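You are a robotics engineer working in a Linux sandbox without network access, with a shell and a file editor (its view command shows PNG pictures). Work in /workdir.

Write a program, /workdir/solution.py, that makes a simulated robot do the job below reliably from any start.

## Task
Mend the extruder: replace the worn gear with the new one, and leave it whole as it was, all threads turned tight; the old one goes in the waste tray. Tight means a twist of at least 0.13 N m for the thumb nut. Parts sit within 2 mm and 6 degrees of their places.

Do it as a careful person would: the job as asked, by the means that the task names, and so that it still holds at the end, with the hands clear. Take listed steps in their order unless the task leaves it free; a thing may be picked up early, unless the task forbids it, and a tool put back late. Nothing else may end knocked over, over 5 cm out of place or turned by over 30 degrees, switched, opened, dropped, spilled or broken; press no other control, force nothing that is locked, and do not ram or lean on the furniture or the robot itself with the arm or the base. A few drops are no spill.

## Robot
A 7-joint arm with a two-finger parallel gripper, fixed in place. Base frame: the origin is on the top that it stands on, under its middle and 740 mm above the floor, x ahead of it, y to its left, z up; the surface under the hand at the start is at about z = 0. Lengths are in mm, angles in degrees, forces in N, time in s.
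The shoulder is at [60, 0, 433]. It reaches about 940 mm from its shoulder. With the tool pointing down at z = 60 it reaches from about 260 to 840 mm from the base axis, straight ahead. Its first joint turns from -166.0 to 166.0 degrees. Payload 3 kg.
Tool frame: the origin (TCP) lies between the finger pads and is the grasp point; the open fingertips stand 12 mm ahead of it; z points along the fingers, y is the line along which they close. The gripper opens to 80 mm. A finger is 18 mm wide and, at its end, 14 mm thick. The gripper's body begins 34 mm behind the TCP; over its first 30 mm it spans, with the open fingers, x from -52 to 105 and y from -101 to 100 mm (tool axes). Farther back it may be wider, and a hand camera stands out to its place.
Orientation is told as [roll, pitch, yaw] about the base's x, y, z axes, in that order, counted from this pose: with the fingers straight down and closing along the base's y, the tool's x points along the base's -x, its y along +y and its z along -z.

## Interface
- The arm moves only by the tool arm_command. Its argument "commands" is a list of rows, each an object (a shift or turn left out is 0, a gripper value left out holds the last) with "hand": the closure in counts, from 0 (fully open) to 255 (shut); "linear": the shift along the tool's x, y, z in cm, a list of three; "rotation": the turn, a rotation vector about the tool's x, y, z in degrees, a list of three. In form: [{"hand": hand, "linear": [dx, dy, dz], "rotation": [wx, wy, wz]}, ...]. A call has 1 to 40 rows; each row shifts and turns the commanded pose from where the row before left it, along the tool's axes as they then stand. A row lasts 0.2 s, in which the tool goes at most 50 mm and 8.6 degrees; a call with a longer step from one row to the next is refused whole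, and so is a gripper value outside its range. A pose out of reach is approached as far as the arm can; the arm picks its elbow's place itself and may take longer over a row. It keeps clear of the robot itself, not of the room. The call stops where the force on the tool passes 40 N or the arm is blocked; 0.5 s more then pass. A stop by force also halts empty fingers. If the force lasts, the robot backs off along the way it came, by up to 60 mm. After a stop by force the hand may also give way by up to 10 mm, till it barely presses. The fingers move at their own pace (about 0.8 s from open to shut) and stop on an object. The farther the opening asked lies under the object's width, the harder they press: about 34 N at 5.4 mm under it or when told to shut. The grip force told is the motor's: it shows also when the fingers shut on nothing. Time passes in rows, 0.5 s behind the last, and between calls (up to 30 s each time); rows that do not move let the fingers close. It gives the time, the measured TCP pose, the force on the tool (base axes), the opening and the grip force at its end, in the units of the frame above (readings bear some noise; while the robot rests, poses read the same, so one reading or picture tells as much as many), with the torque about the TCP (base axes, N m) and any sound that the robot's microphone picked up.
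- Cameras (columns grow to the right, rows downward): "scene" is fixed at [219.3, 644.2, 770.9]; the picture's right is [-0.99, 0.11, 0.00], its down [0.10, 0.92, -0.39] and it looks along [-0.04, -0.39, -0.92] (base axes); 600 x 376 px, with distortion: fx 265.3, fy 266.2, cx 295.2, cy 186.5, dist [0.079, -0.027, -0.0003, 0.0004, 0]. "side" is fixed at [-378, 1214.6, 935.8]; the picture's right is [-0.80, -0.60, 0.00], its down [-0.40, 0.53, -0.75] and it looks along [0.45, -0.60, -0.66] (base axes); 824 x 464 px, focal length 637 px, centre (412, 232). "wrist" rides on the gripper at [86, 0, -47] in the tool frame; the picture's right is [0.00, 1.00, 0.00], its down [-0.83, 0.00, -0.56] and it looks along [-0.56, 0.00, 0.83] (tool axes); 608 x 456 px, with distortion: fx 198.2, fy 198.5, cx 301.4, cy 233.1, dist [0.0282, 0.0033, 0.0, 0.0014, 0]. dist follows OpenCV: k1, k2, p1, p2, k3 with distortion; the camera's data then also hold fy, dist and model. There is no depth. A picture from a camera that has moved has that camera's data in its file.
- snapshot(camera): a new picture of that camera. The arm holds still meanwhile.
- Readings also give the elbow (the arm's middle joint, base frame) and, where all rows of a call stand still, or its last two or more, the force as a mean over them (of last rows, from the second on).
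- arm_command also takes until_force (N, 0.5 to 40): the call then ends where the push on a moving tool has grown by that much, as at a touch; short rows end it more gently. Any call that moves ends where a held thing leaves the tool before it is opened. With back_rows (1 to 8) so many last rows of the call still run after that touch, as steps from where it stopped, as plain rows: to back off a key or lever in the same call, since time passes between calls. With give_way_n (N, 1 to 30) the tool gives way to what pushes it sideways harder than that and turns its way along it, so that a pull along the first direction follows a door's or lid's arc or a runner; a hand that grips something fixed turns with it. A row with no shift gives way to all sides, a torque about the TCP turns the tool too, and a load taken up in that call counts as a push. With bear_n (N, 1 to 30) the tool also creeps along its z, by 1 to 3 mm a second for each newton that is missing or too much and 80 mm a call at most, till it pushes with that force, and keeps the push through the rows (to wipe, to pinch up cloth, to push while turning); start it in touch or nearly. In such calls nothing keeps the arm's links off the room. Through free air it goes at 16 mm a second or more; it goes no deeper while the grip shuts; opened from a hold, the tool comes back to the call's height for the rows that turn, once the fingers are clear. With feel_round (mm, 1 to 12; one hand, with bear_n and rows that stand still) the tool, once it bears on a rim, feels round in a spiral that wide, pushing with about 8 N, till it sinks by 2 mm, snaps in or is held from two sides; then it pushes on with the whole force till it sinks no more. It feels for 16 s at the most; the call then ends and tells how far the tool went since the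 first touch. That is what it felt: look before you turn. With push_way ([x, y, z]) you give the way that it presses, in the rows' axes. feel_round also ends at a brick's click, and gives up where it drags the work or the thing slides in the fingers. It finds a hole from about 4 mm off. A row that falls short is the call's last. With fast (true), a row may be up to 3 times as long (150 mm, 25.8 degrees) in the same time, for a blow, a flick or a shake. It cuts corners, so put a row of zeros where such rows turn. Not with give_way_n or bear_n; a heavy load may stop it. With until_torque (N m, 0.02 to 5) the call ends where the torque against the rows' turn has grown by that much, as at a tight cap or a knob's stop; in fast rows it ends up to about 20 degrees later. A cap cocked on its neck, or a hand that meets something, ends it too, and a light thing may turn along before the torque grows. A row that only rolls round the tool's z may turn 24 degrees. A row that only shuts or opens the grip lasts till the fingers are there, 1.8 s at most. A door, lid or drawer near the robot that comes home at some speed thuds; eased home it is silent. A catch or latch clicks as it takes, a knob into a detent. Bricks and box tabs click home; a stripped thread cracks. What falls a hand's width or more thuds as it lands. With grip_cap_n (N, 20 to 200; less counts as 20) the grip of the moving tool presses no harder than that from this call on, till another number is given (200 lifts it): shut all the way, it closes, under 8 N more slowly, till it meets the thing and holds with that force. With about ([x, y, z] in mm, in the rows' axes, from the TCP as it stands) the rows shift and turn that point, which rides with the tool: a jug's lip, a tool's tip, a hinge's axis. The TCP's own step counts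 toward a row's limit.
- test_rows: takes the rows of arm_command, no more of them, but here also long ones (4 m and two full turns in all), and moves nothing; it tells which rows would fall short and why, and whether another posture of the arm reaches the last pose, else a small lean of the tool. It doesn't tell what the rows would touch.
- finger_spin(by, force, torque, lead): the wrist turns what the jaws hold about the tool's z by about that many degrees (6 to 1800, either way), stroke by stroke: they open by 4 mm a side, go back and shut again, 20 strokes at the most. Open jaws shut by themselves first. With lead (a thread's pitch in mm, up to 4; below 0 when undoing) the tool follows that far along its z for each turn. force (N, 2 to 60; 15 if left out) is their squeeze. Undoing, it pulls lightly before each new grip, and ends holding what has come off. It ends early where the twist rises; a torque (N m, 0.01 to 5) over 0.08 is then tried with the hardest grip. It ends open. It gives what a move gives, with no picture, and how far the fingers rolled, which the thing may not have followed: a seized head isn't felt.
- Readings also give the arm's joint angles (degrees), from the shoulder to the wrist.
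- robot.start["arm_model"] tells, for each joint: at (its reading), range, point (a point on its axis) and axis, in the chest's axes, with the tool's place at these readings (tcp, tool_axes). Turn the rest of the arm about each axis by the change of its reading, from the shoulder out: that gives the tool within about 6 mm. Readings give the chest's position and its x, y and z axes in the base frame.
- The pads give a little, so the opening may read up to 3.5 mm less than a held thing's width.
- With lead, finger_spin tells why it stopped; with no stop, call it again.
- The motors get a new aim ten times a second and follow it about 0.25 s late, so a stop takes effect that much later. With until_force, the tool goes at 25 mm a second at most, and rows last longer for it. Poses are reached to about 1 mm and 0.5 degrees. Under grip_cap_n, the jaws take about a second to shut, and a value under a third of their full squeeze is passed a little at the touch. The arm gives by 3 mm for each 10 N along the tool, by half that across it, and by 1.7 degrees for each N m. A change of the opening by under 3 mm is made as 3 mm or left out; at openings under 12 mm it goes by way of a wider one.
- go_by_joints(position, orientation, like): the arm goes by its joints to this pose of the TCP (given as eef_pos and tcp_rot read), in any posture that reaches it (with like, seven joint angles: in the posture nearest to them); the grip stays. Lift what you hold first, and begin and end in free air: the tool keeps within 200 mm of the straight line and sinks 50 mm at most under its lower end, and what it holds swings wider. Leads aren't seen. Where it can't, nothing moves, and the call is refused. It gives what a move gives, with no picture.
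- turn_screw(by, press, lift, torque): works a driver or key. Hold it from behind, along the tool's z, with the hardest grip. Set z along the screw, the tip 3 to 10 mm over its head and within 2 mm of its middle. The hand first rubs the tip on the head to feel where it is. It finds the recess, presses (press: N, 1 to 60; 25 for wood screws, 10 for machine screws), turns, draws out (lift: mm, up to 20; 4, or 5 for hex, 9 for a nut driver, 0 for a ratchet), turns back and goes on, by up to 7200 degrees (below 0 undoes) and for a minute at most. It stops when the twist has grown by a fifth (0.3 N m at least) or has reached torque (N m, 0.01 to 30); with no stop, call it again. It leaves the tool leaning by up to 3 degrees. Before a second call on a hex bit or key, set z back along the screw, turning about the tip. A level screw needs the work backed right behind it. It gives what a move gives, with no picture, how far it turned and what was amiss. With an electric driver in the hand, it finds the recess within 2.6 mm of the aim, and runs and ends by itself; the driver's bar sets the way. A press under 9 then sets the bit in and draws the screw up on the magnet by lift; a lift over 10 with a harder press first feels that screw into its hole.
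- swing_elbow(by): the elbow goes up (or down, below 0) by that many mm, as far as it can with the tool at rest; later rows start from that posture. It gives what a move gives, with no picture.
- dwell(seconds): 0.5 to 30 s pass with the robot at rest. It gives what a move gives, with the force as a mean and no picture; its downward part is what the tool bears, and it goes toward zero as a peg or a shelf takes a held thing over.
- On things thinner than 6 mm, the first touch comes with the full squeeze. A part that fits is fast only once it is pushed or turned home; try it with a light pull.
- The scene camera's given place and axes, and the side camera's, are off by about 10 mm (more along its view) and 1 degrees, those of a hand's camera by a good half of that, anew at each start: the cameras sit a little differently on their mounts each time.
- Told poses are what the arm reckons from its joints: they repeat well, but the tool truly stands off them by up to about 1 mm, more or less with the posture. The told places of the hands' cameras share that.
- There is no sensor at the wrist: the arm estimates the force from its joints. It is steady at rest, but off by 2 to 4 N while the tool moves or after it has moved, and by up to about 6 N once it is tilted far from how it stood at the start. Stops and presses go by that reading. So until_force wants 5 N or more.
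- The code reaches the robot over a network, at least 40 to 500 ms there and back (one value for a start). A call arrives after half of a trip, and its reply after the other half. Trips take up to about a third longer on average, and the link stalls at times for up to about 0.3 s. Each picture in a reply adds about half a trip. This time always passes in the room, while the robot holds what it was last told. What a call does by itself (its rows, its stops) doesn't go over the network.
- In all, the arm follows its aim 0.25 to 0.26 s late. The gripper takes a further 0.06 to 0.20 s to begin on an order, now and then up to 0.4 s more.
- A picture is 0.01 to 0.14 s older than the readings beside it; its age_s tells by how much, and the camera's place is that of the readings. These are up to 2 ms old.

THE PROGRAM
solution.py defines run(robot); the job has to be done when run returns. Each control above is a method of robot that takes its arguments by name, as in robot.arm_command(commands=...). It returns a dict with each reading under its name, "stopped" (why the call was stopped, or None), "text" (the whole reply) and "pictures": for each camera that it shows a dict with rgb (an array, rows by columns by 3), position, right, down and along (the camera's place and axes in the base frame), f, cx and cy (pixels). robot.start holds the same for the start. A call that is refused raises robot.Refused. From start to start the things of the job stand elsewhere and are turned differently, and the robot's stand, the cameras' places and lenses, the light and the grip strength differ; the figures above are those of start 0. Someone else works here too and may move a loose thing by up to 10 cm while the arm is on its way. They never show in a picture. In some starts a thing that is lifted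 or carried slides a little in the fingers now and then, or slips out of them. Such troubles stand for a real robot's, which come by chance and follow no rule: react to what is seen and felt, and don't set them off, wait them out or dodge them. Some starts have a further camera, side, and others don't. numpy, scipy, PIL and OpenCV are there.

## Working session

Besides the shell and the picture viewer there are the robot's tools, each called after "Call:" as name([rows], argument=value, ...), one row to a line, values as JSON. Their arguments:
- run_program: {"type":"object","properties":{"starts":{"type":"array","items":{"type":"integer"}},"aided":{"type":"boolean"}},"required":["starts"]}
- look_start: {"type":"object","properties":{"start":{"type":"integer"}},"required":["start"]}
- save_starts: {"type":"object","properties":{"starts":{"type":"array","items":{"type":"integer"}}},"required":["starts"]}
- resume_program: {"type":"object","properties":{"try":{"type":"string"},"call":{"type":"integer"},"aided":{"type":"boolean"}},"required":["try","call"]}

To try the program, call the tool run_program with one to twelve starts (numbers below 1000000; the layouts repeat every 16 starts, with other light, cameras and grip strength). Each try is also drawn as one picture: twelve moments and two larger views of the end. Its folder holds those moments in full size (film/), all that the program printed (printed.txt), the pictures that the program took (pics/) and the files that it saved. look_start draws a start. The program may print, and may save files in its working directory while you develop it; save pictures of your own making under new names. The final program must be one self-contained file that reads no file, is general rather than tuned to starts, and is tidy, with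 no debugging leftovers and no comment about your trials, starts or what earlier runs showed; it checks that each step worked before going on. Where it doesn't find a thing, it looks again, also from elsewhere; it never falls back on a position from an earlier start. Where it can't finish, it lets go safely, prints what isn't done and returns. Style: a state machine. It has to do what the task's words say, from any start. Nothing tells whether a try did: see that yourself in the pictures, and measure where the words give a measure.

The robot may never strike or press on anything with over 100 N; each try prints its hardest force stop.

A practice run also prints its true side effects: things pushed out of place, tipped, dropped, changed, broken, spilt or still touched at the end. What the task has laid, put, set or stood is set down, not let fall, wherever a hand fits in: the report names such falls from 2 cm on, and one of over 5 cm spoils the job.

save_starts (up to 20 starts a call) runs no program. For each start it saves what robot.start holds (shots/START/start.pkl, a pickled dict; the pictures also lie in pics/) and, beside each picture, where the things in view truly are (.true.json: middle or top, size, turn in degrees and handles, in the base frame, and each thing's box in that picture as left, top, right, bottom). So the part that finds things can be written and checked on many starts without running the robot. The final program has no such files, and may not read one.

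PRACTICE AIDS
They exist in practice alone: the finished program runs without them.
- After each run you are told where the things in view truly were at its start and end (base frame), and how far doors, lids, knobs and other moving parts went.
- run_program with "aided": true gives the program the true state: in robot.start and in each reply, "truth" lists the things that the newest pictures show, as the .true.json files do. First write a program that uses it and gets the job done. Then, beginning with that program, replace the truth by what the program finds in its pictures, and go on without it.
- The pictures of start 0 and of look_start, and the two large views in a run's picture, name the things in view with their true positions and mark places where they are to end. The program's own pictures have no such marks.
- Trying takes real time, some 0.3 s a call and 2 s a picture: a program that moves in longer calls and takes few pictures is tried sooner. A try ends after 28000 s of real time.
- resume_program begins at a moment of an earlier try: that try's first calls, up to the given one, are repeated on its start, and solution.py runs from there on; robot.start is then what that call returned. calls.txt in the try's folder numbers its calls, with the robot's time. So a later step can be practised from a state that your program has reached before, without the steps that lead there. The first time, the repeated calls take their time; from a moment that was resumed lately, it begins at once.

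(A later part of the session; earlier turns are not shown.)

View /workdir/v/a.png

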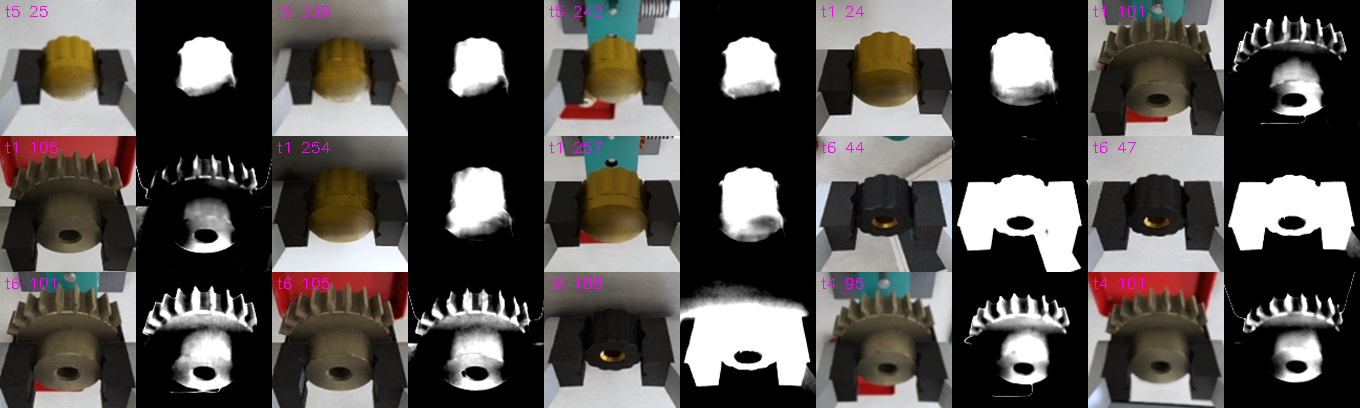

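```bash
cd /workdir && ls && wc -l src/* dev/* && cat dev/build.sh && cat src/10_geometry.py src/20_shapes.py src/25_parts.py
```

```text
dev
pics
runs
shots
solution.py
src
start0
v
    86 src/10_geometry.py
    82 src/20_shapes.py
    73 src/25_parts.py
   301 src/30_vision.py
    84 src/35_finding.py
    92 src/40_arm.py
    77 src/50_room.py
   198 src/60_job.py
   328 src/70_steps.py
    59 dev/base.py
     2 dev/build.sh
     6 dev/cal010.pkl
    28 dev/col.py
     3 dev/cut.sh
    21 dev/e1.py
    13 dev/e10.py
     7 dev/e11.py
    18 dev/e2.py
    16 dev/e3.py
    31 dev/e4.py
    27 dev/e5.py
    20 dev/e6.py
    19 dev/e7.py
    15 dev/e8.py
    20 dev/e9.py
    16 dev/geo.py
     2 dev/last.sh
     3 dev/lg.sh
    50 dev/lib.py
    13 dev/sheet.py
    14 dev/t1.py
    19 dev/t10.py
    13 dev/t11.py
    63 dev/t2.py
     6 dev/t3.py
    14 dev/t4.py
    17 dev/t5.py
    42 dev/t6.py
    18 dev/t7.py
    27 dev/t8.py
    16 dev/t9.py
    52 dev/wrap.py
  2011 total
#!/bin/bash
cd /workdir; cat src/[0-9]*.py dev/wrap.py > solution.py; python3 -c "import ast;ast.parse(open('solution.py').read())"
import itertools
import math
from dataclasses import dataclass
from enum import Enum, auto

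import cv2
import numpy as np
from scipy.optimize import least_squares
from scipy.spatial.transform import Rotation


# ---------------------------------------------------------------- poses (4 x 4, mm, degrees)

DOWN = np.diag([-1.0, 1.0, -1.0, 1.0])


def shift(x=0.0, y=0.0, z=0.0):
    pose = np.eye(4)
    pose[:3, 3] = x, y, z
    return pose


def turn(x=0.0, y=0.0, z=0.0):
    pose = np.eye(4)
    pose[:3, :3] = Rotation.from_rotvec([x, y, z], degrees=True).as_matrix()
    return pose


def twist(six):
    return shift(*six[:3]) @ turn(*six[3:])


def inverse(pose):
    return np.linalg.inv(pose)


def apply(pose, points):
    return np.asarray(points, float) @ pose[:3, :3].T + pose[:3, 3]


def place(pose):
    return pose[:3, 3].copy()


def heading(pose):
    """The turn about the vertical, read from the y axis so that it suits tool and part alike."""
    return math.degrees(math.atan2(-pose[0, 1], pose[1, 1]))


def tilt(pose):
    return math.degrees(math.acos(np.clip(pose[2, 2], -1, 1)))


def rotation_vector(pose):
    return Rotation.from_matrix(pose[:3, :3]).as_rotvec(degrees=True)


def apart(a, b):
    """The level distance between two poses."""
    return length((place(a) - place(b))[:2])


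def wrap(angle, period=360.0):
    return (angle + period / 2) % period - period / 2


def azimuth(vector):
    return math.degrees(math.atan2(vector[1], vector[0]))


def upright(point, yaw=0.0):
    return shift(*point) @ turn(z=yaw)


def pointing_down(point, yaw):
    return upright(point, yaw) @ DOWN


def length(vector):
    return float(np.linalg.norm(vector))


def ramp(value, low, high):
    return np.clip((value - low) / (high - low), 0, 1)


# ---------------------------------------------------------------- shapes

def ring(radius, z, x=0.0, y=0.0, count=36):
    angles = np.linspace(0, 2 * math.pi, count, endpoint=False)
    return np.column_stack([x + radius * np.cos(angles), y + radius * np.sin(angles), np.full(count, z)])


def drum(radius, foot, top, x=0.0, y=0.0):
    return np.vstack([ring(radius, foot, x, y), ring(radius, top, x, y)])


def slab(half_x, half_y, foot, top, corner=0.5):
    rounding = drum(corner, foot, top)
    rounding[:, :2] += np.sign(rounding[:, :2] + 1e-9) * [half_x - corner, half_y - corner]
    return rounding


def box(xs, ys, zs):
    return np.array([[x, y, z] for x in xs for y in ys for z in zs], float)


class Outline:
    """The silhouette of a convex solid of one colour; without a colour it only hides things."""

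    def __init__(self, corners, colour=None):
        self.corners, self.colour = corners, colour

    def moved(self, pose):
        return Outline(apply(pose, self.corners), self.colour)


class Rim:
    """The edge of a round mark or hole on a face, seen only from the side that the face is on."""

    def __init__(self, corners, colour, facing=(0, 0, 1)):
        self.corners, self.colour, self.facing = corners, colour, np.array(facing, float)

    def moved(self, pose):
        return Rim(apply(pose, self.corners), self.colour, pose[:3, :3] @ self.facing)


class Marks:
    """Points at which a picture has to show one colour."""

    def __init__(self, corners, colour):
        self.corners, self.colour = np.array(corners, float), colour

    def moved(self, pose):
        return Marks(apply(pose, self.corners), self.colour)


class Block:
    """An obstacle: a box in the frame of a pose."""

    def __init__(self, xs, ys, zs, pose=np.eye(4)):
        self.spans, self.pose = np.array([xs, ys, zs], float), pose

    def moved(self, pose):
        return Block(*self.spans, pose @ self.pose)

    def distance(self, points):
        """To the nearest of the points; below 0 if one is inside."""
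        local = apply(inverse(self.pose), points)
        outside = np.maximum(self.spans[:, 0] - local, local - self.spans[:, 1])
        return float((np.linalg.norm(np.maximum(outside, 0), axis=1) + np.minimum(outside.max(axis=1), 0)).min())


def moved(shapes, pose):
    return [shape.moved(pose) for shape in shapes]


def finger_shapes(opening):
    """What the hand hides from its own camera, in the tool frame."""
    inner = opening / 2
    shapes = []
    for side in (-1, 1):
        tip = box((-10, 10), (side * (inner + 0.5), side * (inner + 15)), (-10, 12.5))
        root = box((-13, 13), (side * (inner + 8), side * (inner + 36)), (-45, -40))
        shapes += [Outline(tip), Outline(np.vstack([tip[tip[:, 2] < 0] + [0, side * 3, 0], root]))]
    return shapes + [Outline(box((-20, 24), (-100, 100), (-70, -43)))]


# ---------------------------------------------------------------- the things of the job

@dataclass(frozen=True)
class Kind:
    """A sort of loose part. Its frame lies in the middle of its foot."""
    name: str
    colour: str
    shapes: list
    size: tuple
    width: float          # across the place where it is gripped
    grip_height: float    # of the TCP over its foot
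    entry: float          # over its seat, where it meets its pin or stud
    period: float = 0.0   # the least turn after which it fits again; 0 for round parts
    toothed: bool = False


def gear_kind(name, colour):
    tooth = np.vstack([box((20.9,), (-1.3, 1.3), (0, 11.2)), box((25.3,), (-0.3, 0.3), (0, 11.2))])
    shapes = [Outline(drum(12.9, 11.2, 21.7), colour), Outline(drum(21.2, 0, 11.2), colour)]
    shapes += [Outline(apply(turn(z=angle), tooth), colour) for angle in range(0, 360, 15)]
    return Kind(name, colour, shapes, (51, 51, 22), 25.5, 24.7, 28.5, period=15.0, toothed=True)


KNOB = Kind("feed knob", "yellow", [Outline(np.vstack([drum(12.65, 0.3, 14.8), ring(10.65, 16.7)]), "yellow")],
            (26, 26, 17), 25.3, 13.8, 10.5)
NUT = Kind("thumb nut", "black", [Rim(ring(4.75, 14), "brass"), Outline(drum(10.7, 1.0, 13.6), "black")],
           (22, 22, 14), 21.5, 13.8, 11.5)
COVER = Kind("gear cover", "teal", [Outline(slab(78.1, 18.1, 0, 9, corner=8.8), "teal")],
             (156, 36, 9), 35.5, 13.8, 20.5, period=360.0)
WORN_GEAR = gear_kind("worn gear", "beige")
NEW_GEAR = gear_kind("new gear", "orange")

# The extruder's frame lies on the table under the cover's middle, with x toward the knob.
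KNOB_SEAT = shift(16, 0, 96)
NUT_SEATS = [shift(66, 0, 95.5), shift(-66, 0, 95.5)]
COVER_SEAT = shift(0, 0, 86.5)
GEAR_SEAT = shift(-18, 0, 64) @ turn(z=7.5)

POSTS = [shape for x in (66, -66) for shape in (Outline(drum(3.2, 86, 107, x)), Outline(drum(7.7, 62, 86.3, x), "teal"))]
BODY = [Outline(drum(26, 64, 76, x=-18)), Outline(box((-30, -6), (-72, -15), (38, 62))),
        Outline(slab(77.7, 21.5, 47.5, 60.3, corner=2), "teal"),
        Outline(slab(109.7, 59.8, 1.7, 7.1, corner=1), "grey")]
BODY_MARKS = [Marks(box((-72, -50, 36, 50, 72), (-14, 14), (60,)), "teal"),
              Marks(box((-102, -60, 60, 102), (-53, 53), (7,)), "grey"),
              Marks(np.vstack([box((-120, 120), (-50, 0, 50), (0,)), box((-95, 95), (-72, 72), (0,))]), "pale")]
TOP_MARKS = [Marks(box((-76, -48, -34, -4, 38, 48, 76), (-12, 12), (95,)), "teal"),
             Marks(ring(6, 110, x=16, count=6), "yellow"),
             Marks(ring(8, 106, x=66, count=8), "black"), Marks(ring(8, 106, x=-66, count=8), "black")]
BODY_BLOCKS = [Block((-110, 110), (-60, 60), (0, 7.5)), Block((-78, 78), (-26, 26), (47, 113)),
               Block((-45, 45), (-26, 26), (0, 47)), Block((-30, -6), (-72, -15), (38, 62))]

TRAY = [Outline(np.vstack([slab(57.7, 47.6, 0.5, 1, corner=5), slab(59.2, 49.4, 23.2, 24.2, corner=5)]), "red")]
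TRAY_FLOOR = 4.0
TRAY_BLOCKS = ([Block(xs, (-50, 50), (0, 25)) for xs in ((-60, -55), (55, 60))]
               + [Block((-60, 60), ys, (0, 25)) for ys in ((-50, -45), (45, 50))])

# The leaflet's frame lies in the middle of its lower edge; its board leans back toward y.
BOARD = turn(x=63)
LEAFLET = moved([Outline(box((-212, 212), (0, 302), (0,)))], BOARD)
LEAFLET_ICONS = moved([Marks([[-115, 131, 0], [-151, 76, 0], [135, 73, 0]], "yellow")], BOARD)
LEAFLET_MARKS = LEAFLET_ICONS + moved([
    Marks([[-64, 203, 0], [-50, 212, 0], [-37, 203, 0], [-16, 260, 0]], "orange"),
    Marks(box((95, 155), (66, 80), (0,)), "teal"),
    Marks(box((63, 150, 187), (42, 104), (0,)), "black"),
    Marks([[-80, 65, 0], [5, 35, 0], [30, 56, 0], [-130, 172, 0], [-182, 190, 0]], "dark"),
    Marks([[47, 100, 0], [47, 35, 0], [150, 27, 0], [80, 27, 0], [202, 70, 0], [-120, 100, 0], [-60, 30, 0]], "pale"),
], BOARD)
LEAFLET_BLOCKS = [Block((-212, 212), (0, 302), (-140, 0), BOARD)]

ROBOT_STAND = Block((-215, 150), (-135, 218), (0, 100))
SHOULDER = np.array([60.0, 0.0, 0.0])
```

```bash
cd /workdir && cat src/30_vision.py src/35_finding.py
```

```text
# ---------------------------------------------------------------- pictures

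def balance(rgb):
    """Scales a picture so that the table and the paper come out as 1."""
    pixels = rgb[::4, ::4].reshape(-1, 3).astype(np.float32)
    grey = pixels[np.ptp(pixels, axis=1) < 0.3 * pixels.max(axis=1) + 1]
    if len(grey) < 100:
        grey = pixels
    light = grey.sum(axis=1)
    white = np.median(grey[light >= np.percentile(light, 35)], axis=0)
    return rgb.astype(np.float32) / np.maximum(white, 1)


def colour_share(rgb, name):
    """How surely, from 0 to 1, balanced pixels have the named colour."""
    if name.startswith("not "):
        return 1 - colour_share(rgb, name[4:])
    r, g, b = (rgb[..., k] + 0.03 for k in range(3))
    if name == "teal":
        return ramp(g / r, 1.15, 1.6) * ramp(b / g, 1.3, 1.15) * ramp(g, 0.1, 0.18)
    if name == "yellow":
        return ramp(b / g, 0.75, 0.45) * ramp(g / r, 0.6, 0.72) * ramp(r, 0.15, 0.3)
    if name == "brass":
        return ramp(b / r, 0.72, 0.45) * ramp(g / r, 0.35, 0.5) * ramp(r, 0.1, 0.22)
    if name == "orange":
        return ramp(g / r, 0.76, 0.62) * ramp((g - b) / r, 0.04, 0.12) * ramp(r, 0.12, 0.25)
    if name == "red":
        return ramp(g / r, 0.6, 0.35) * ramp((g - b) / r, 0.14, 0.07) * ramp(r, 0.15, 0.3)
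    if name == "beige":
        return ramp(b / r, 0.9, 0.8) * ramp(b / r, 0.42, 0.55) * ramp(g / r, 0.76, 0.85) * ramp(r, 0.3, 0.5)
    top = np.maximum(np.maximum(r, g), b)
    plain = ramp(np.minimum(np.minimum(r, g), b) / top, 0.45, 0.7)
    if name == "black":
        return ramp(top, 0.55, 0.33) * plain
    if name == "shade":
        return ramp(np.log(top), 0.2, -2.3)
    if name == "dark":
        return ramp(top, 0.75, 0.35)
    if name == "grey":
        return ramp(top, 1.0, 0.5) * plain
    if name == "pale":
        return ramp(top, 0.55, 0.75) * ramp(np.minimum(np.minimum(r, g), b) / top, 0.7, 0.85)
    raise KeyError(name)


def sample(image, uv):
    uv = np.asarray(uv, np.float32)
    flat = uv.reshape(-1, 2)
    padded = np.pad(flat, ((0, -len(flat) % 512), (0, 0))).reshape(-1, 512, 2)
    values = cv2.remap(image, padded, None, cv2.INTER_LINEAR, borderMode=cv2.BORDER_REPLICATE)
    return values.reshape((-1,) + image.shape[2:])[:len(flat)].reshape(uv.shape[:-1] + image.shape[2:])


def told_camera(picture):
    pose = shift(*picture["position"])
    pose[:3, :3] = Rotation.from_matrix(np.column_stack([picture[k] for k in ("right", "down", "along")])).as_matrix()
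    return pose


class View:
    """One picture with its camera's pose; a hand picture also knows the tool's pose and opening."""

    def __init__(self, picture, pose, tool=None, opening=80.0):
        self.rgb = balance(np.asarray(picture["rgb"])[..., :3])
        self.size = np.array(self.rgb.shape[1::-1])
        self.focal = np.array([picture["f"], picture.get("fy", picture["f"])], float)
        self.middle = np.array([picture["cx"], picture["cy"]], float) - 0.5
        self.dist = np.array(picture.get("dist", np.zeros(5)), float)
        self.pose, self.tool, self.opening = pose, tool, opening
        self.maps = {}

    def colour(self, name):
        if name not in self.maps:
            self.maps[name] = colour_share(cv2.GaussianBlur(self.rgb, (0, 0), 0.7), name).astype(np.float32)
        return self.maps[name]

    def flatten(self, points, camera=None):
        """Undistorted image coordinates (in focal lengths) and depths of points in the base frame."""
        local = apply(inverse(self.pose if camera is None else camera), points)
        return local[..., :2] / np.maximum(local[..., 2:], 1.0), local[..., 2]

    def project(self, points, camera=None):
        flat = np.clip(self.flatten(points, camera)[0], -2.5, 2.5)
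        x, y = flat[..., 0], flat[..., 1]
        k1, k2, p1, p2, k3 = self.dist
        r2 = x * x + y * y
        gain = np.maximum(1 + r2 * (k1 + r2 * (k2 + r2 * k3)), 0.8)
        bent = np.stack([x * gain + 2 * p1 * x * y + p2 * (r2 + 2 * x * x),
                         y * gain + p1 * (r2 + 2 * y * y) + 2 * p2 * x * y], axis=-1)
        return bent * self.focal + self.middle

    def on_level(self, uv, z):
        """Where the rays through these pixels meet the height z."""
        bent = (np.asarray(uv, float).reshape(-1, 1, 2) - self.middle) / self.focal
        flat = cv2.undistortPoints(bent, np.eye(3), self.dist).reshape(-1, 2)
        rays = np.column_stack([flat, np.ones(len(flat))]) @ self.pose[:3, :3].T
        eye = place(self.pose)
        return eye + rays * ((z - eye[2]) / np.minimum(rays[:, 2], -0.05))[:, None]

    def hand(self):
        return [] if self.tool is None else moved(finger_shapes(self.opening), self.tool)

    def behind(self, points, shapes, margin=0.0):
        """Which points lie within the silhouette of any of the shapes, widened by margin pixels."""
        flat = self.flatten(points)[0]
        hidden = np.zeros(flat.shape[:-1], bool)
        for shape in shapes:
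            corners, depth = self.flatten(shape.corners)
            if depth.max() < 5:
                continue
            hull = corners[convex_order(corners)]
            normals = outward_normals(hull)
            hidden |= (flat @ normals.T - (hull * normals).sum(axis=1)).max(axis=-1) < margin / self.focal[0]
        return hidden

    def shows(self, points, hiders=(), margin=2.0):
        uv = self.project(points)
        inside = ((uv > 3) & (uv < self.size - 4)).all(axis=-1) & (self.flatten(points)[1] > 15)
        return inside & ~self.behind(points, self.hand() + list(hiders), margin)

    def share(self, points, colour):
        return sample(self.colour(colour), self.project(points))

    def blobs(self, colour, smallest=6):
        """The pixels of each patch of a colour."""
        count, labels, stats, _ = cv2.connectedComponentsWithStats((self.colour(colour) > 0.5).astype(np.uint8))
        return [np.argwhere(labels == k)[:, ::-1].astype(float)
                for k in range(1, count) if stats[k, cv2.CC_STAT_AREA] >= smallest]


def convex_order(flat):
    return cv2.convexHull(flat.astype(np.float32), returnPoints=False).ravel()


def outward_normals(hull):
    sides = np.roll(hull, -1, axis=0) - hull
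    normals = np.column_stack([sides[:, 1], -sides[:, 0]])
    return normals / np.maximum(np.linalg.norm(normals, axis=1, keepdims=True), 1e-12)


# ---------------------------------------------------------------- fitting shapes to edges

def contour(view, shape, pose, spacing=3.0):
    """Evenly spaced points (own frame) along a shape's outline, and their outward normals in the picture."""
    corners = apply(pose, shape.corners)
    flat, depth = view.flatten(corners)
    eye = place(view.pose) - corners.mean(axis=0)
    averted = isinstance(shape, Rim) and (pose[:3, :3] @ shape.facing) @ eye < 0.25 * length(eye)
    if depth.min() < 15 or averted:
        return np.zeros((0, 3)), np.zeros((0, 2))
    order = convex_order(flat)
    loop = np.append(order, order[0])
    run = np.append(0, np.cumsum(np.linalg.norm(np.diff(flat[loop], axis=0), axis=1))) * view.focal[0]
    stops = np.linspace(0, run[-1], int(np.clip(run[-1] / spacing, 16, 300)), endpoint=False)
    points = np.column_stack([np.interp(stops, run, shape.corners[loop, k]) for k in range(3)])
    uv = view.project(apply(pose, points))
    along = np.roll(uv, -1, axis=0) - np.roll(uv, 1, axis=0)
    normals = np.column_stack([along[:, 1], -along[:, 0]])
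    return points, normals / np.maximum(np.linalg.norm(normals, axis=1, keepdims=True), 1e-9)


def find_edges(view, uv, normals, colour, reach):
    """For each pixel, how far along its normal the colour ends, and whether it clearly does."""
    step, side = 0.5, 4
    offsets = np.arange(-reach - side * step, reach + side * step + 0.01, step)
    track = uv[:, None] + offsets[:, None] * normals[:, None]
    share, rgb = sample(view.colour(colour), track), sample(view.rgb, track)
    fall = share[:, :-2 * side] - share[:, 2 * side:]
    slope = np.linalg.norm(rgb[:, side + 2:2 - side] - rgb[:, side - 2:-2 - side], axis=2)
    best = np.argmax(fall * slope * (1 - 0.3 * np.abs(offsets[side:-side]) / reach), axis=1)
    rows = np.arange(len(uv))
    window = rgb[rows[:, None], best[:, None] + np.arange(2 * side + 1)]
    jump = window[:, 0] - window[:, -1]
    mix = ((window - window[:, -1:]) * jump[:, None]).sum(axis=2) / np.maximum((jump ** 2).sum(axis=1), 1e-6)[:, None]
    distance = offsets[best] + step * (np.clip(mix, 0, 1).sum(axis=1) - 0.5)
    return distance, (fall[rows, best] > 0.25) & (np.linalg.norm(jump, axis=1) > 0.12)


def match(view, shapes, pose, reach, hiders=()):
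    """Pairs outline points with edges in the picture. Shapes listed first hide those after them.

    Returns the points (own frame), their normals, the edges' pixels and how many points were in sight.
    """
    hiders = list(hiders)
    found, in_sight = [(np.zeros((0, 3)), np.zeros((0, 2)), np.zeros((0, 2)))], 0
    for shape in shapes:
        if shape.colour:
            points, normals = contour(view, shape, pose)
            seen = view.shows(apply(pose, points), hiders)
            if seen.any():
                points, normals = points[seen], normals[seen]
                uv = view.project(apply(pose, points))
                distance, clear = find_edges(view, uv, normals, shape.colour, reach)
                found.append((points[clear], normals[clear], (uv + distance[:, None] * normals)[clear]))
                in_sight += len(points)
        if isinstance(shape, Outline):
            hiders.append(shape.moved(pose))
    return (*(np.vstack(column) for column in zip(*found)), in_sight)


def edge_gaps(view, matches, pose, camera=None):
    points, normals, edges, _ = matches
    return ((view.project(apply(pose, points), camera) - edges) * normals).sum(axis=1)


def soften(gaps, scale):
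    """Residuals whose squares make a Cauchy loss."""
    return np.sign(gaps) * scale * np.sqrt(np.log1p((gaps / scale) ** 2))


def fit(views, shapes, guess, slack, reaches=(8, 4, 2), hiders=()):
    """Moves a guessed pose till the shapes lie on the pictures' edges.

    slack: the expected error along and about each of the part's own axes; 0 holds that one still.
    Returns the pose and the share of the outline in sight that lies on an edge.
    """
    slack = np.array(slack, float)
    free = np.zeros(6)
    for reach in reaches:
        matches = [match(view, shapes, guess @ twist(free * slack), reach, hiders) for view in views]

        def residuals(values):
            pose = guess @ twist(values * slack)
            gaps = [edge_gaps(view, pairs, pose) for view, pairs in zip(views, matches)]
            return np.append(soften(np.concatenate(gaps), reach / 4), values)

        free = least_squares(residuals, free, max_nfev=15).x
    pose = guess @ twist(free * slack)
    return pose, agreement(views, shapes, pose, hiders)


def agreement(views, shapes, pose, hiders=()):
    hits = total = 0
    for view in views:
        matches = match(view, shapes, pose, 2, hiders)
        hits += int((np.abs(edge_gaps(view, matches, pose)) < 1.2).sum())
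        total += matches[3]
    return hits / max(total, 20)


def calibrate(views, shapes, guess, mount, reaches):
    """Finds the hand camera's pose in the tool frame, together with the pose of the thing that it saw."""
    slack = np.array([8, 8, 30, 1, 1, 1, 30, 30, 8], float)

    def unpack(values):
        values = values * slack
        return mount @ twist(values[:6]), guess @ upright((*values[6:8], 0), values[8])

    def residuals(values):
        camera, pose = unpack(values)
        gaps = [edge_gaps(view, pairs, pose, view.tool @ camera) for view, pairs in zip(views, matches)]
        return np.append(soften(np.concatenate(gaps), max(reach / 4, 0.8)), 3 * values)

    free = np.zeros(9)
    for reach in reaches:
        matches = [match(view, shapes, unpack(free)[1], reach) for view in views]
        free = least_squares(residuals, free, max_nfev=15).x
        for view in views:
            view.pose = view.tool @ unpack(free)[0]
    return unpack(free)


# ---------------------------------------------------------------- fitting toothed wheels to patches

def silhouette(view, shapes, pose, corner, size, fine=3):
    """How much of each pixel of a window the shapes cover."""
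    canvas = np.zeros((size[1] * fine, size[0] * fine), np.uint8)
    uv = view.project(apply(pose, np.vstack([shape.corners for shape in shapes])))
    grid = np.round(((uv - corner + 0.5) * fine - 0.5) * 16).astype(np.int32)
    for points in np.split(grid, np.cumsum([len(shape.corners) for shape in shapes])[:-1]):
        cv2.fillConvexPoly(canvas, cv2.convexHull(points), 255, shift=4)
    return cv2.resize(canvas, tuple(size), interpolation=cv2.INTER_AREA).astype(np.float32) / 255


def fit_patch(view, shapes, guess, slack, blurs=(3, 1.5, 0.7), hiders=()):
    """Like fit, for outlines too jagged to follow. Returns the pose and how well the patch is covered."""
    slack = np.array(slack, float)
    uv = view.project(apply(guess, np.vstack([shape.corners for shape in shapes])))
    corner = np.maximum(uv.min(axis=0) - 16, 0).astype(int)
    size = np.minimum(uv.max(axis=0) + 16, view.size).astype(int) - corner
    if size.min() < 20:
        return guess, 0.0
    seen = view.colour(shapes[0].colour)[corner[1]:corner[1] + size[1], corner[0]:corner[0] + size[0]]
    covered = silhouette(view, view.hand() + list(hiders), np.eye(4), corner, size)
    clear = cv2.dilate(covered, np.ones((5, 5))) < 0.1

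    def misfit(values, blur):
        drawn = cv2.GaussianBlur(silhouette(view, shapes, guess @ twist(values * slack), corner, size), (0, 0), 0.9)
        return np.append(cv2.GaussianBlur((drawn - seen) * clear, (0, 0), blur), 0.3 * values)

    free = np.zeros(6)
    nudges = np.diag(np.array([0.3, 0.3, 0.3, 0.8, 0.8, 0.8]) / np.maximum(slack, 1e-9))[slack > 0]
    for blur in blurs:
        for _ in range(4):
            slopes = np.column_stack([misfit(free + nudge, blur) - misfit(free - nudge, blur) for nudge in nudges]) / 2
            free = free - np.linalg.lstsq(slopes, misfit(free, blur), rcond=None)[0] @ nudges
    pose = guess @ twist(free * slack)
    drawn = silhouette(view, shapes, pose, corner, size) * clear
    return pose, float(np.minimum(drawn, seen).sum() / max(np.maximum(drawn, seen * clear).sum(), 50))


# ---------------------------------------------------------------- finding things in one picture

GOOD_FIT = 0.45


def likeness(view, marks, places):
    """For each row (x, y, yaw) of places, how well the picture shows all groups of marks there."""
    angles = np.radians(places[:, 2:])
    logs = []
    for group in marks:
        x, y, z = group.corners.T
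        points = np.stack(np.broadcast_arrays(places[:, :1] + x * np.cos(angles) - y * np.sin(angles),
                                              places[:, 1:2] + x * np.sin(angles) + y * np.cos(angles), z), axis=-1)
        shares = np.where(view.shows(points), view.share(points, group.colour), 0.3)
        logs.append(np.log(0.03 + shares.mean(axis=1)))
    return np.exp(np.mean(logs, axis=0))


def search(view, marks, anchors, yaws, step):
    """Lays each anchor on each patch of its colour at each yaw, and climbs from the best of these."""
    seeds = []
    for group in anchors:
        for pixels in sorted(view.blobs(group.colour), key=len)[-20:]:
            for anchor in group.corners:
                middle = view.on_level(pixels.mean(axis=0), anchor[2])[0]
                seeds += [[*(middle - apply(turn(z=yaw), anchor))[:2], yaw] for yaw in yaws]
    if not seeds:
        return np.eye(4), 0.0
    places = np.array(seeds)
    neighbours = np.array(list(itertools.product((0, -1, 1), repeat=3))) * [step, step, 4]
    for scale in (1, 1, 0.5, 0.5, 0.25):
        best = places[np.argsort(-likeness(view, marks, places))[:16]]
        places = np.unique((best[:, None] + neighbours * scale).reshape(-1, 3).round(2), axis=0)
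    scores = likeness(view, marks, places)
    plateau = (scores > scores.max() - 0.01) & (np.abs(places - places[scores.argmax()]) < 12).all(axis=1)
    x, y, yaw = places[plateau].mean(axis=0)
    return upright((x, y, 0), yaw), float(scores.max())


def find_whole_extruder(view):
    anchors = [Marks([[16, 0, 108]], "yellow"), Marks([[0, 0, 85]], "teal")]
    return search(view, BODY_MARKS + TOP_MARKS, anchors, range(0, 360, 10), 8)


def find_leaflet(view):
    return search(view, LEAFLET_MARKS, LEAFLET_ICONS, range(0, 360, 5), 6)


def footprints(view, colour, level):
    """For each patch of a colour: the pose, length and width that it has if it lies at this height."""
    for pixels in view.blobs(colour, smallest=12):
        points = view.on_level(pixels, level)[:, :2].astype(np.float32)
        middle, (along, across), yaw = cv2.minAreaRect(points)
        yield upright((*middle, 0), yaw if along >= across else yaw + 90), max(along, across), min(along, across)


def find_tray(view, hiders):
    found = [fit([view], TRAY, pose @ turn(z=yaw), (20, 20, 0, 0, 0, 10), (12, 6, 3, 2), hiders)
             for pose, along, across in footprints(view, "red", 15) if 60 < along < 200 and across > 40
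             for yaw in (0, 90)]
    return max(found, key=lambda result: result[1], default=(np.eye(4), 0.0))


def fit_part(view, kind, guess, slack, hiders=()):
    """The pose of a part near a guess, and a score from 0 to 1 that is over GOOD_FIT if it is there."""
    if not kind.toothed:
        return fit([view], kind.shapes, guess, slack, hiders=hiders)
    yaws = (0, -5, 5) if slack[5] > 3 else (0,)
    pose, cover = max((fit_patch(view, kind.shapes, guess @ turn(z=yaw), slack, hiders=hiders) for yaw in yaws),
                      key=lambda result: result[1])
    return pose, float(ramp(cover, 0.6, 1.0))


def find_parts(view, kind, hiders, floor=0.0):
    """The poses and scores of all that looks like such a part standing on the floor."""
    found = []
    for pose, along, across in footprints(view, kind.colour, floor + kind.size[2] / 2):
        fits = 0.6 * kind.size[0] < along < 1.2 * kind.size[0] + 2 * kind.size[2] and across > 0.4 * kind.size[1]
        if fits and view.shows(place(pose) + [0, 0, floor], hiders, margin=0):
            slack = (8, 8, 0, 0, 0, 8 if kind.period else 0)
            found.append(fit_part(view, kind, shift(z=floor) @ pose, slack, hiders))
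    return found
```

```bash
cd /workdir && cat src/40_arm.py src/50_room.py src/60_job.py
```

```text
# ---------------------------------------------------------------- the arm

class Setback(Exception):
    """A step did not work out."""


WRIST_MIDDLE = -45.0     # the last joint turns 164 degrees to either side of this reading
WRIST_PLAY = 145.0


def wrist_strain(tool):
    """About how far the last joint stands from the middle of its range at a pose."""
    return abs(wrap(azimuth(place(tool) - SHOULDER) - heading(tool) - WRIST_MIDDLE))


def hand_points(opening):
    """Points on the outside of the fingers, the gripper's body and the wrist, in the tool frame."""
    inner = opening / 2
    fingers = [box((-9, 0, 9), side * np.array([inner + flare, inner + flare + 7, inner + 14 + 2 * flare]), (z,))
               for side in (-1, 1) for z, flare in ((12, 0), (2, 0), (-10, 1), (-22, 5))]
    body = box(np.linspace(-52, 105, 12), np.linspace(-101, 101, 15), (-34, -64))
    wrist = box(np.linspace(-60, 110, 6), np.linspace(-101, 101, 7), (-100, -140, -180))
    return np.vstack(fingers + [body, wrist])


def closure(opening):
    return int(round(255 * (1 - np.clip(opening, 0, 80) / 80)))


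class Arm:
    """Moves the tool from its measured pose to given poses, and looks through the hand camera."""

    def __init__(self, robot):
        self.robot, self.reply = robot, robot.start
        self.mount = inverse(self.tool) @ told_camera(robot.start["pictures"]["wrist"])

    @property
    def tool(self):
        pose = shift(*self.reply["eef_pos"])
        pose[:3, :3] = Rotation.from_euler("xyz", self.reply["tcp_rot"], degrees=True).as_matrix()
        return pose @ DOWN

    @property
    def opening(self):
        return float(self.reply["grip_width"])

    def call(self, control, **arguments):
        """Returns why the call was stopped, or None."""
        self.reply = getattr(self.robot, control)(**{key: value for key, value in arguments.items() if value is not None})
        return self.reply["stopped"]

    def look(self, camera="wrist"):
        picture = self.robot.snapshot(camera=camera)["pictures"][camera]
        if camera != "wrist":
            return View(picture, told_camera(picture))
        return View(picture, self.tool @ self.mount, self.tool, self.opening)

    def rows(self, goal, step, turn_step=8.0):
        """Rows along the straight line to a pose, turning the way that the last joint has room for."""
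        start = self.tool
        joint = self.reply["joint angles"][6] + wrap(azimuth(place(goal) - SHOULDER) - azimuth(place(start) - SHOULDER))
        swing = wrap(heading(goal) - heading(start))
        swing = min((swing - 360, swing, swing + 360), key=lambda angle: abs(joint - angle - WRIST_MIDDLE))
        lean = rotation_vector(inverse(turn(z=swing) @ start) @ goal)
        way = place(goal) - place(start)
        count = math.ceil(max(length(way) / step, (abs(swing) + length(lean)) / turn_step, 1))
        poses = [upright(place(start) + way * t, swing * t) @ shift(*-place(start)) @ start @ turn(*lean * t)
                 for t in np.linspace(0, 1, count + 1)]
        steps = [inverse(before) @ after for before, after in zip(poses, poses[1:])]
        return [{"linear": (place(pose) / 10).tolist(), "rotation": rotation_vector(pose).tolist()} for pose in steps]

    def run_rows(self, rows, **options):
        for first in range(0, len(rows), 40):
            stopped = self.call("arm_command", commands=rows[first:first + 40], **options)
            if stopped:
                return stopped
        return None

    def go(self, goal, step=30.0, opening=None, **options):
        """Goes to a pose and comes to rest there. Returns why it stopped short, or None."""
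        rows = self.rows(goal, step) + [{"linear": [0, 0, 0]} for _ in range(3)]
        if opening is not None:
            rows[0]["hand"] = closure(opening)
        return self.run_rows(rows, **options)

    def set_fingers(self, opening):
        self.run_rows([{"hand": closure(opening)}, {"linear": [0, 0, 0]}, {"linear": [0, 0, 0]}])

    def reaches(self, goal):
        return not self.robot.test_rows(commands=self.rows(goal, 400, 60)).get("would fall short")


# ---------------------------------------------------------------- what is known of the workplace

class Where(Enum):
    SEAT = auto()       # at its place in the extruder
    THREAD = auto()     # a nut that is on its stud, but loose
    HAND = auto()
    TABLE = auto()
    TRAY = auto()


class Part:
    def __init__(self, kind, seat, where):
        self.kind, self.seat, self.where = kind, seat, where
        self.pose = np.eye(4)      # in the base frame, when it was last known off the extruder
        self.grip = np.eye(4)      # in the tool frame, while it is held
        self.rise = 0.0            # of a loose nut over its seat

    @property
    def mounted(self):
        return self.where in (Where.SEAT, Where.THREAD)

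    def solid(self):
        """Its rough silhouette, in its own frame."""
        if self.kind.toothed:
            return [Outline(drum(25.5, 0, 11.5)), Outline(drum(13, 11, 22))]
        return [Outline(self.kind.shapes[-1].corners)]

    def block(self):
        x, y, z = self.kind.size
        return Block((-x / 2, x / 2), (-y / 2, y / 2), (0, z), self.pose)


class Room:
    def __init__(self):
        self.extruder = self.leaflet = self.tray = None
        self.knob = Part(KNOB, KNOB_SEAT, Where.SEAT)
        self.nuts = [Part(NUT, seat, Where.SEAT) for seat in NUT_SEATS]
        self.cover = Part(COVER, COVER_SEAT, Where.SEAT)
        self.worn = Part(WORN_GEAR, GEAR_SEAT, Where.SEAT)
        self.new = Part(NEW_GEAR, GEAR_SEAT, Where.TABLE)
        self.parts = [self.knob, *self.nuts, self.cover, self.worn, self.new]

    @property
    def held(self):
        return next((part for part in self.parts if part.where is Where.HAND), None)

    def seat_of(self, part):
        return self.extruder @ part.seat

    def extruder_shapes(self):
        """The extruder as it is now, in its own frame, from the top down."""
        shapes = []
        for part in (self.knob, *self.nuts, self.cover):
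            if part.where is Where.SEAT:
                shapes += moved(part.kind.shapes[-1:], part.seat)
            elif part.where is Where.THREAD:
                shapes += moved([Outline(drum(12, 0, 22))], part.seat)
        return shapes + ([] if self.cover.mounted else POSTS) + BODY

    def held_shapes(self, view):
        return moved(self.held.solid(), view.tool @ self.held.grip) if self.held and view.tool is not None else []

    def hiders(self, view):
        """What stands between the camera and things on the table, or is printed to look like them."""
        shapes = self.held_shapes(view) + moved(self.extruder_shapes()[:-1], self.extruder)
        return shapes + ([] if self.leaflet is None else moved(LEAFLET, self.leaflet))

    def blocks(self, without=None):
        blocks = [ROBOT_STAND] + [part.block() for part in self.parts if part.where is Where.TABLE and part is not without]
        for pose, own in ((self.extruder, BODY_BLOCKS), (self.leaflet, LEAFLET_BLOCKS), (self.tray, TRAY_BLOCKS)):
            blocks += [] if pose is None else moved(own, pose)
        return blocks

    def clearance(self, points, without=None):
        return min(block.distance(points) for block in self.blocks(without))


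# ---------------------------------------------------------------- moving about and looking

TRAVEL_Z = 150.0
OVERVIEW_Z = 330.0
TOUCH = 7.0       # N, the push that counts as a touch
FINGER_ROOM = 22.0      # how much wider than a part the fingers open round it


class Worker:
    """The skills that the steps of the job are made of."""

    def __init__(self, robot):
        self.arm, self.room = Arm(robot), Room()

    @property
    def work_yaw(self):
        """The fingers close across the cover, and the camera looks along it from the knob's end."""
        return heading(self.room.extruder) + 180

    def move(self, goal, **options):
        stopped = self.arm.go(goal, **options)
        self.confirm_hold()
        if stopped:
            raise Setback(f"the arm was stopped: {stopped}")

    def feel(self, goal, step, force=TOUCH):
        """Moves gently; returns whether something was met on the way."""
        stopped = self.arm.go(goal, step=step, until_force=force)
        self.confirm_hold()
        return bool(stopped)

    def confirm_hold(self):
        part = self.room.held
        if part and self.arm.opening < 0.5 * part.kind.width:
            part.where, part.pose = Where.TABLE, upright((*place(self.arm.tool)[:2], 0), heading(self.arm.tool @ part.grip))
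            raise Setback(f"the {part.kind.name} slipped out of the fingers")

    def rise(self, height):
        if place(self.arm.tool)[2] < height - 3:
            self.move(shift(z=height - place(self.arm.tool)[2]) @ self.arm.tool)

    def travel(self, goal, opening=None):
        """Up, across at a height that clears everything, and down to a pose in free air."""
        start = self.arm.tool
        swing = wrap(heading(goal) - heading(start))
        if apart(start, goal) > 12 or abs(swing) > 10:
            hand = hand_points(80)
            lowest = max(TRAVEL_Z, min(place(start)[2], place(goal)[2]))
            for height in np.append(np.arange(lowest, OVERVIEW_Z, 30), OVERVIEW_Z):
                path = [pointing_down((*(place(start) + (place(goal) - place(start)) * t)[:2], height),
                                      heading(start) + swing * t) for t in np.linspace(0, 1, 13)]
                if self.room.clearance(np.vstack([apply(pose, hand) for pose in path])) > 12:
                    break
            self.rise(height)
            self.move(shift(z=max(height - place(goal)[2], 0)) @ goal, opening=opening)
        if length(place(self.arm.tool) - place(goal)) > 3 or opening is not None:
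            self.move(goal, opening=opening, until_force=15 if place(goal)[2] < TRAVEL_Z - 5 else None)

    # ---- the extruder

    def track_extruder(self, view):
        """Updates the extruder's pose from a picture; returns whether it was found."""
        room = self.room
        shapes, hiders = room.extruder_shapes(), room.held_shapes(view)
        pose, score = fit([view], shapes, shift(z=-room.extruder[2, 3]) @ room.extruder, (4, 4, 0.5, 0, 0, 2), hiders=hiders)
        if score < GOOD_FIT:
            yaws = heading(room.extruder) + np.arange(-60, 61, 10)
            guess, _ = search(view, BODY_MARKS, [Marks(box((-50, 0, 50), (0,), (70,)), "teal")], yaws, 12)
            pose, score = fit([view], shapes, guess, (15, 15, 0.5, 0, 0, 6), (16, 8, 4, 2), hiders)
        note("track", pose, score)
        if score >= GOOD_FIT:
            room.extruder = pose
        return score >= GOOD_FIT

    def overview(self, offset=(0, 0)):
        """Goes up in front of the extruder, from where the whole workplace is seen."""
        self.travel(self.room.extruder @ pointing_down((offset[0], offset[1] - 40, OVERVIEW_Z), 90))
        return self.arm.look()

    def hover_over_extruder(self, goal, opening=None):
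        """Brings the tool to a pose given in the extruder's frame, and returns the picture taken there."""
        for _ in range(4):
            expected = self.room.extruder
            self.travel(expected @ goal, opening)
            view = self.arm.look()
            if self.track_extruder(view):
                if apart(expected @ goal, self.room.extruder @ goal) < 6:
                    return view
            elif not self.track_extruder(self.overview()):
                break
        raise Setback("the extruder was not found")

    # ---- things on the table

    def note_surroundings(self, view):
        room = self.room
        pose, score = find_leaflet(view)
        if score > 0.7:
            room.leaflet = pose
        self.track_tray(view)

    def track_tray(self, view):
        pose, score = find_tray(view, self.room.hiders(view))
        note("tray", pose, score)
        if score >= GOOD_FIT:
            self.room.tray = pose
        return score >= GOOD_FIT

    def spot(self, part, view):
        """Updates a loose part's pose from a picture; returns whether it was found."""
        room = self.room
        twins = [other.pose for other in room.parts
                 if other.kind is part.kind and other is not part and other.where is Where.TABLE]
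        found = [(pose, score) for pose, score in find_parts(view, part.kind, room.hiders(view))
                 if score >= GOOD_FIT and all(apart(pose, twin) > 12 for twin in twins)]
        if not found:
            note("spot " + part.kind.name, part.pose, 0)
            return False
        pose, score = max(found, key=lambda result: result[1] - apart(result[0], part.pose) / 500)
        if not part.kind.toothed:
            turned = wrap(heading(pose) - heading(part.pose), 180) if part.kind is COVER else 0
            pose = upright(place(pose), heading(part.pose) + turned)
        part.pose = pose
        note("spot " + part.kind.name, pose, score)
        return True

    def look_for(self, seen, name):
        """Looks at the workplace from one high place after another till seen(view) holds."""
        for offset in ((0, 0), (0, -160), (170, -100), (-170, -100), (170, 40), (-150, 40)):
            view = self.overview(offset)
            self.track_extruder(view)
            self.note_surroundings(view)
            if seen(view):
                return
        raise Setback(f"the {name} was not found")

    def grasp_pose(self, part):
        """The tool's pose for taking a part off the table, with room for the hand."""
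        hand = hand_points(part.kind.width + FINGER_ROOM)
        point = place(part.pose) + [0, 0, part.kind.grip_height]
        if part.kind is COVER:
            yaws = heading(part.pose) + np.array([180, 0])
        else:
            usual = heading(part.pose) + 180 if part.kind is KNOB else self.work_yaw
            yaws = usual + np.array(sorted(range(-180, 180, 15), key=abs))
        poses = [pose for pose in (pointing_down(point, yaw) for yaw in yaws) if wrist_strain(pose) < WRIST_PLAY]
        gaps = [min(self.room.clearance(apply(pose, hand), without=part), 15) for pose in poses]
        if not gaps or max(gaps) < 0:
            raise Setback(f"there is no room for the hand at the {part.kind.name}")
        return poses[int(np.argmax(gaps))]

    def parking_places(self, part):
        """Poses for a part on the free table in front of the extruder, the nearest first."""
        room = self.room
        hand = hand_points(part.kind.width + FINGER_ROOM)
        footprint = slab(part.kind.size[0] / 2, part.kind.size[1] / 2, 0, 0)[::9]
        footprint = np.vstack([footprint * t for t in np.linspace(0, 1, 5)]) + [0, 0, 5]
        spots = sorted(itertools.product(range(-220, 221, 20), (-195, -230)), key=lambda s: abs(s[0]) - 5 * s[1])
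        for x, y in spots:
            pose = room.extruder @ shift(x, y, -room.extruder[2, 3]) @ turn(z=heading(self.arm.tool @ part.grip) - heading(room.extruder))
            tool = pose @ inverse(part.grip)
            if room.clearance(apply(pose, footprint)) > 45 and room.clearance(apply(tool, hand)) > 15:
                yield pose

    # ---- holding

    def close_on(self, part, pose):
        """Shuts the fingers on a part that stands at a pose, and notes how it lies between them."""
        self.arm.set_fingers(0)
        if abs(self.arm.opening - part.kind.width) > 3.5:
            self.arm.set_fingers(part.kind.width + FINGER_ROOM)
            raise Setback(f"the fingers did not close on the {part.kind.name}")
        grip = inverse(self.arm.tool) @ pose
        part.grip = shift(y=-grip[1, 3]) @ grip
        note("grip " + part.kind.name, part.grip, 1)

    def check_grip(self, view):
        part = self.room.held
        pose, score = fit_part(view, part.kind, view.tool @ part.grip, (3, 3, 3, 5, 5, 3 if part.kind.period else 0))
        note("held " + part.kind.name, inverse(view.tool) @ pose, score)

    def let_go(self, part, where, room=FINGER_ROOM):
        part.pose, part.where = self.arm.tool @ part.grip, where
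        self.arm.set_fingers(part.kind.width + room)

    def descend(self, goal, from_height):
        """Comes down to from_height over a pose in two legs, the second taking out the first one's error."""
        for height in (from_height + 5, from_height):
            if self.feel(shift(z=height) @ goal, step=5, force=10):
                raise Setback("the hand met something on its way down")

    def set_down(self, goal):
        """Lowers the held part, which is to stand when the tool is at goal, till it touches."""
        self.feel(shift(z=6) @ goal, step=5) or self.feel(shift(z=-8) @ goal, step=1)
        if abs(place(self.arm.tool)[2] - place(goal)[2]) > 6:
            raise Setback("the part did not come to stand where it should")
```

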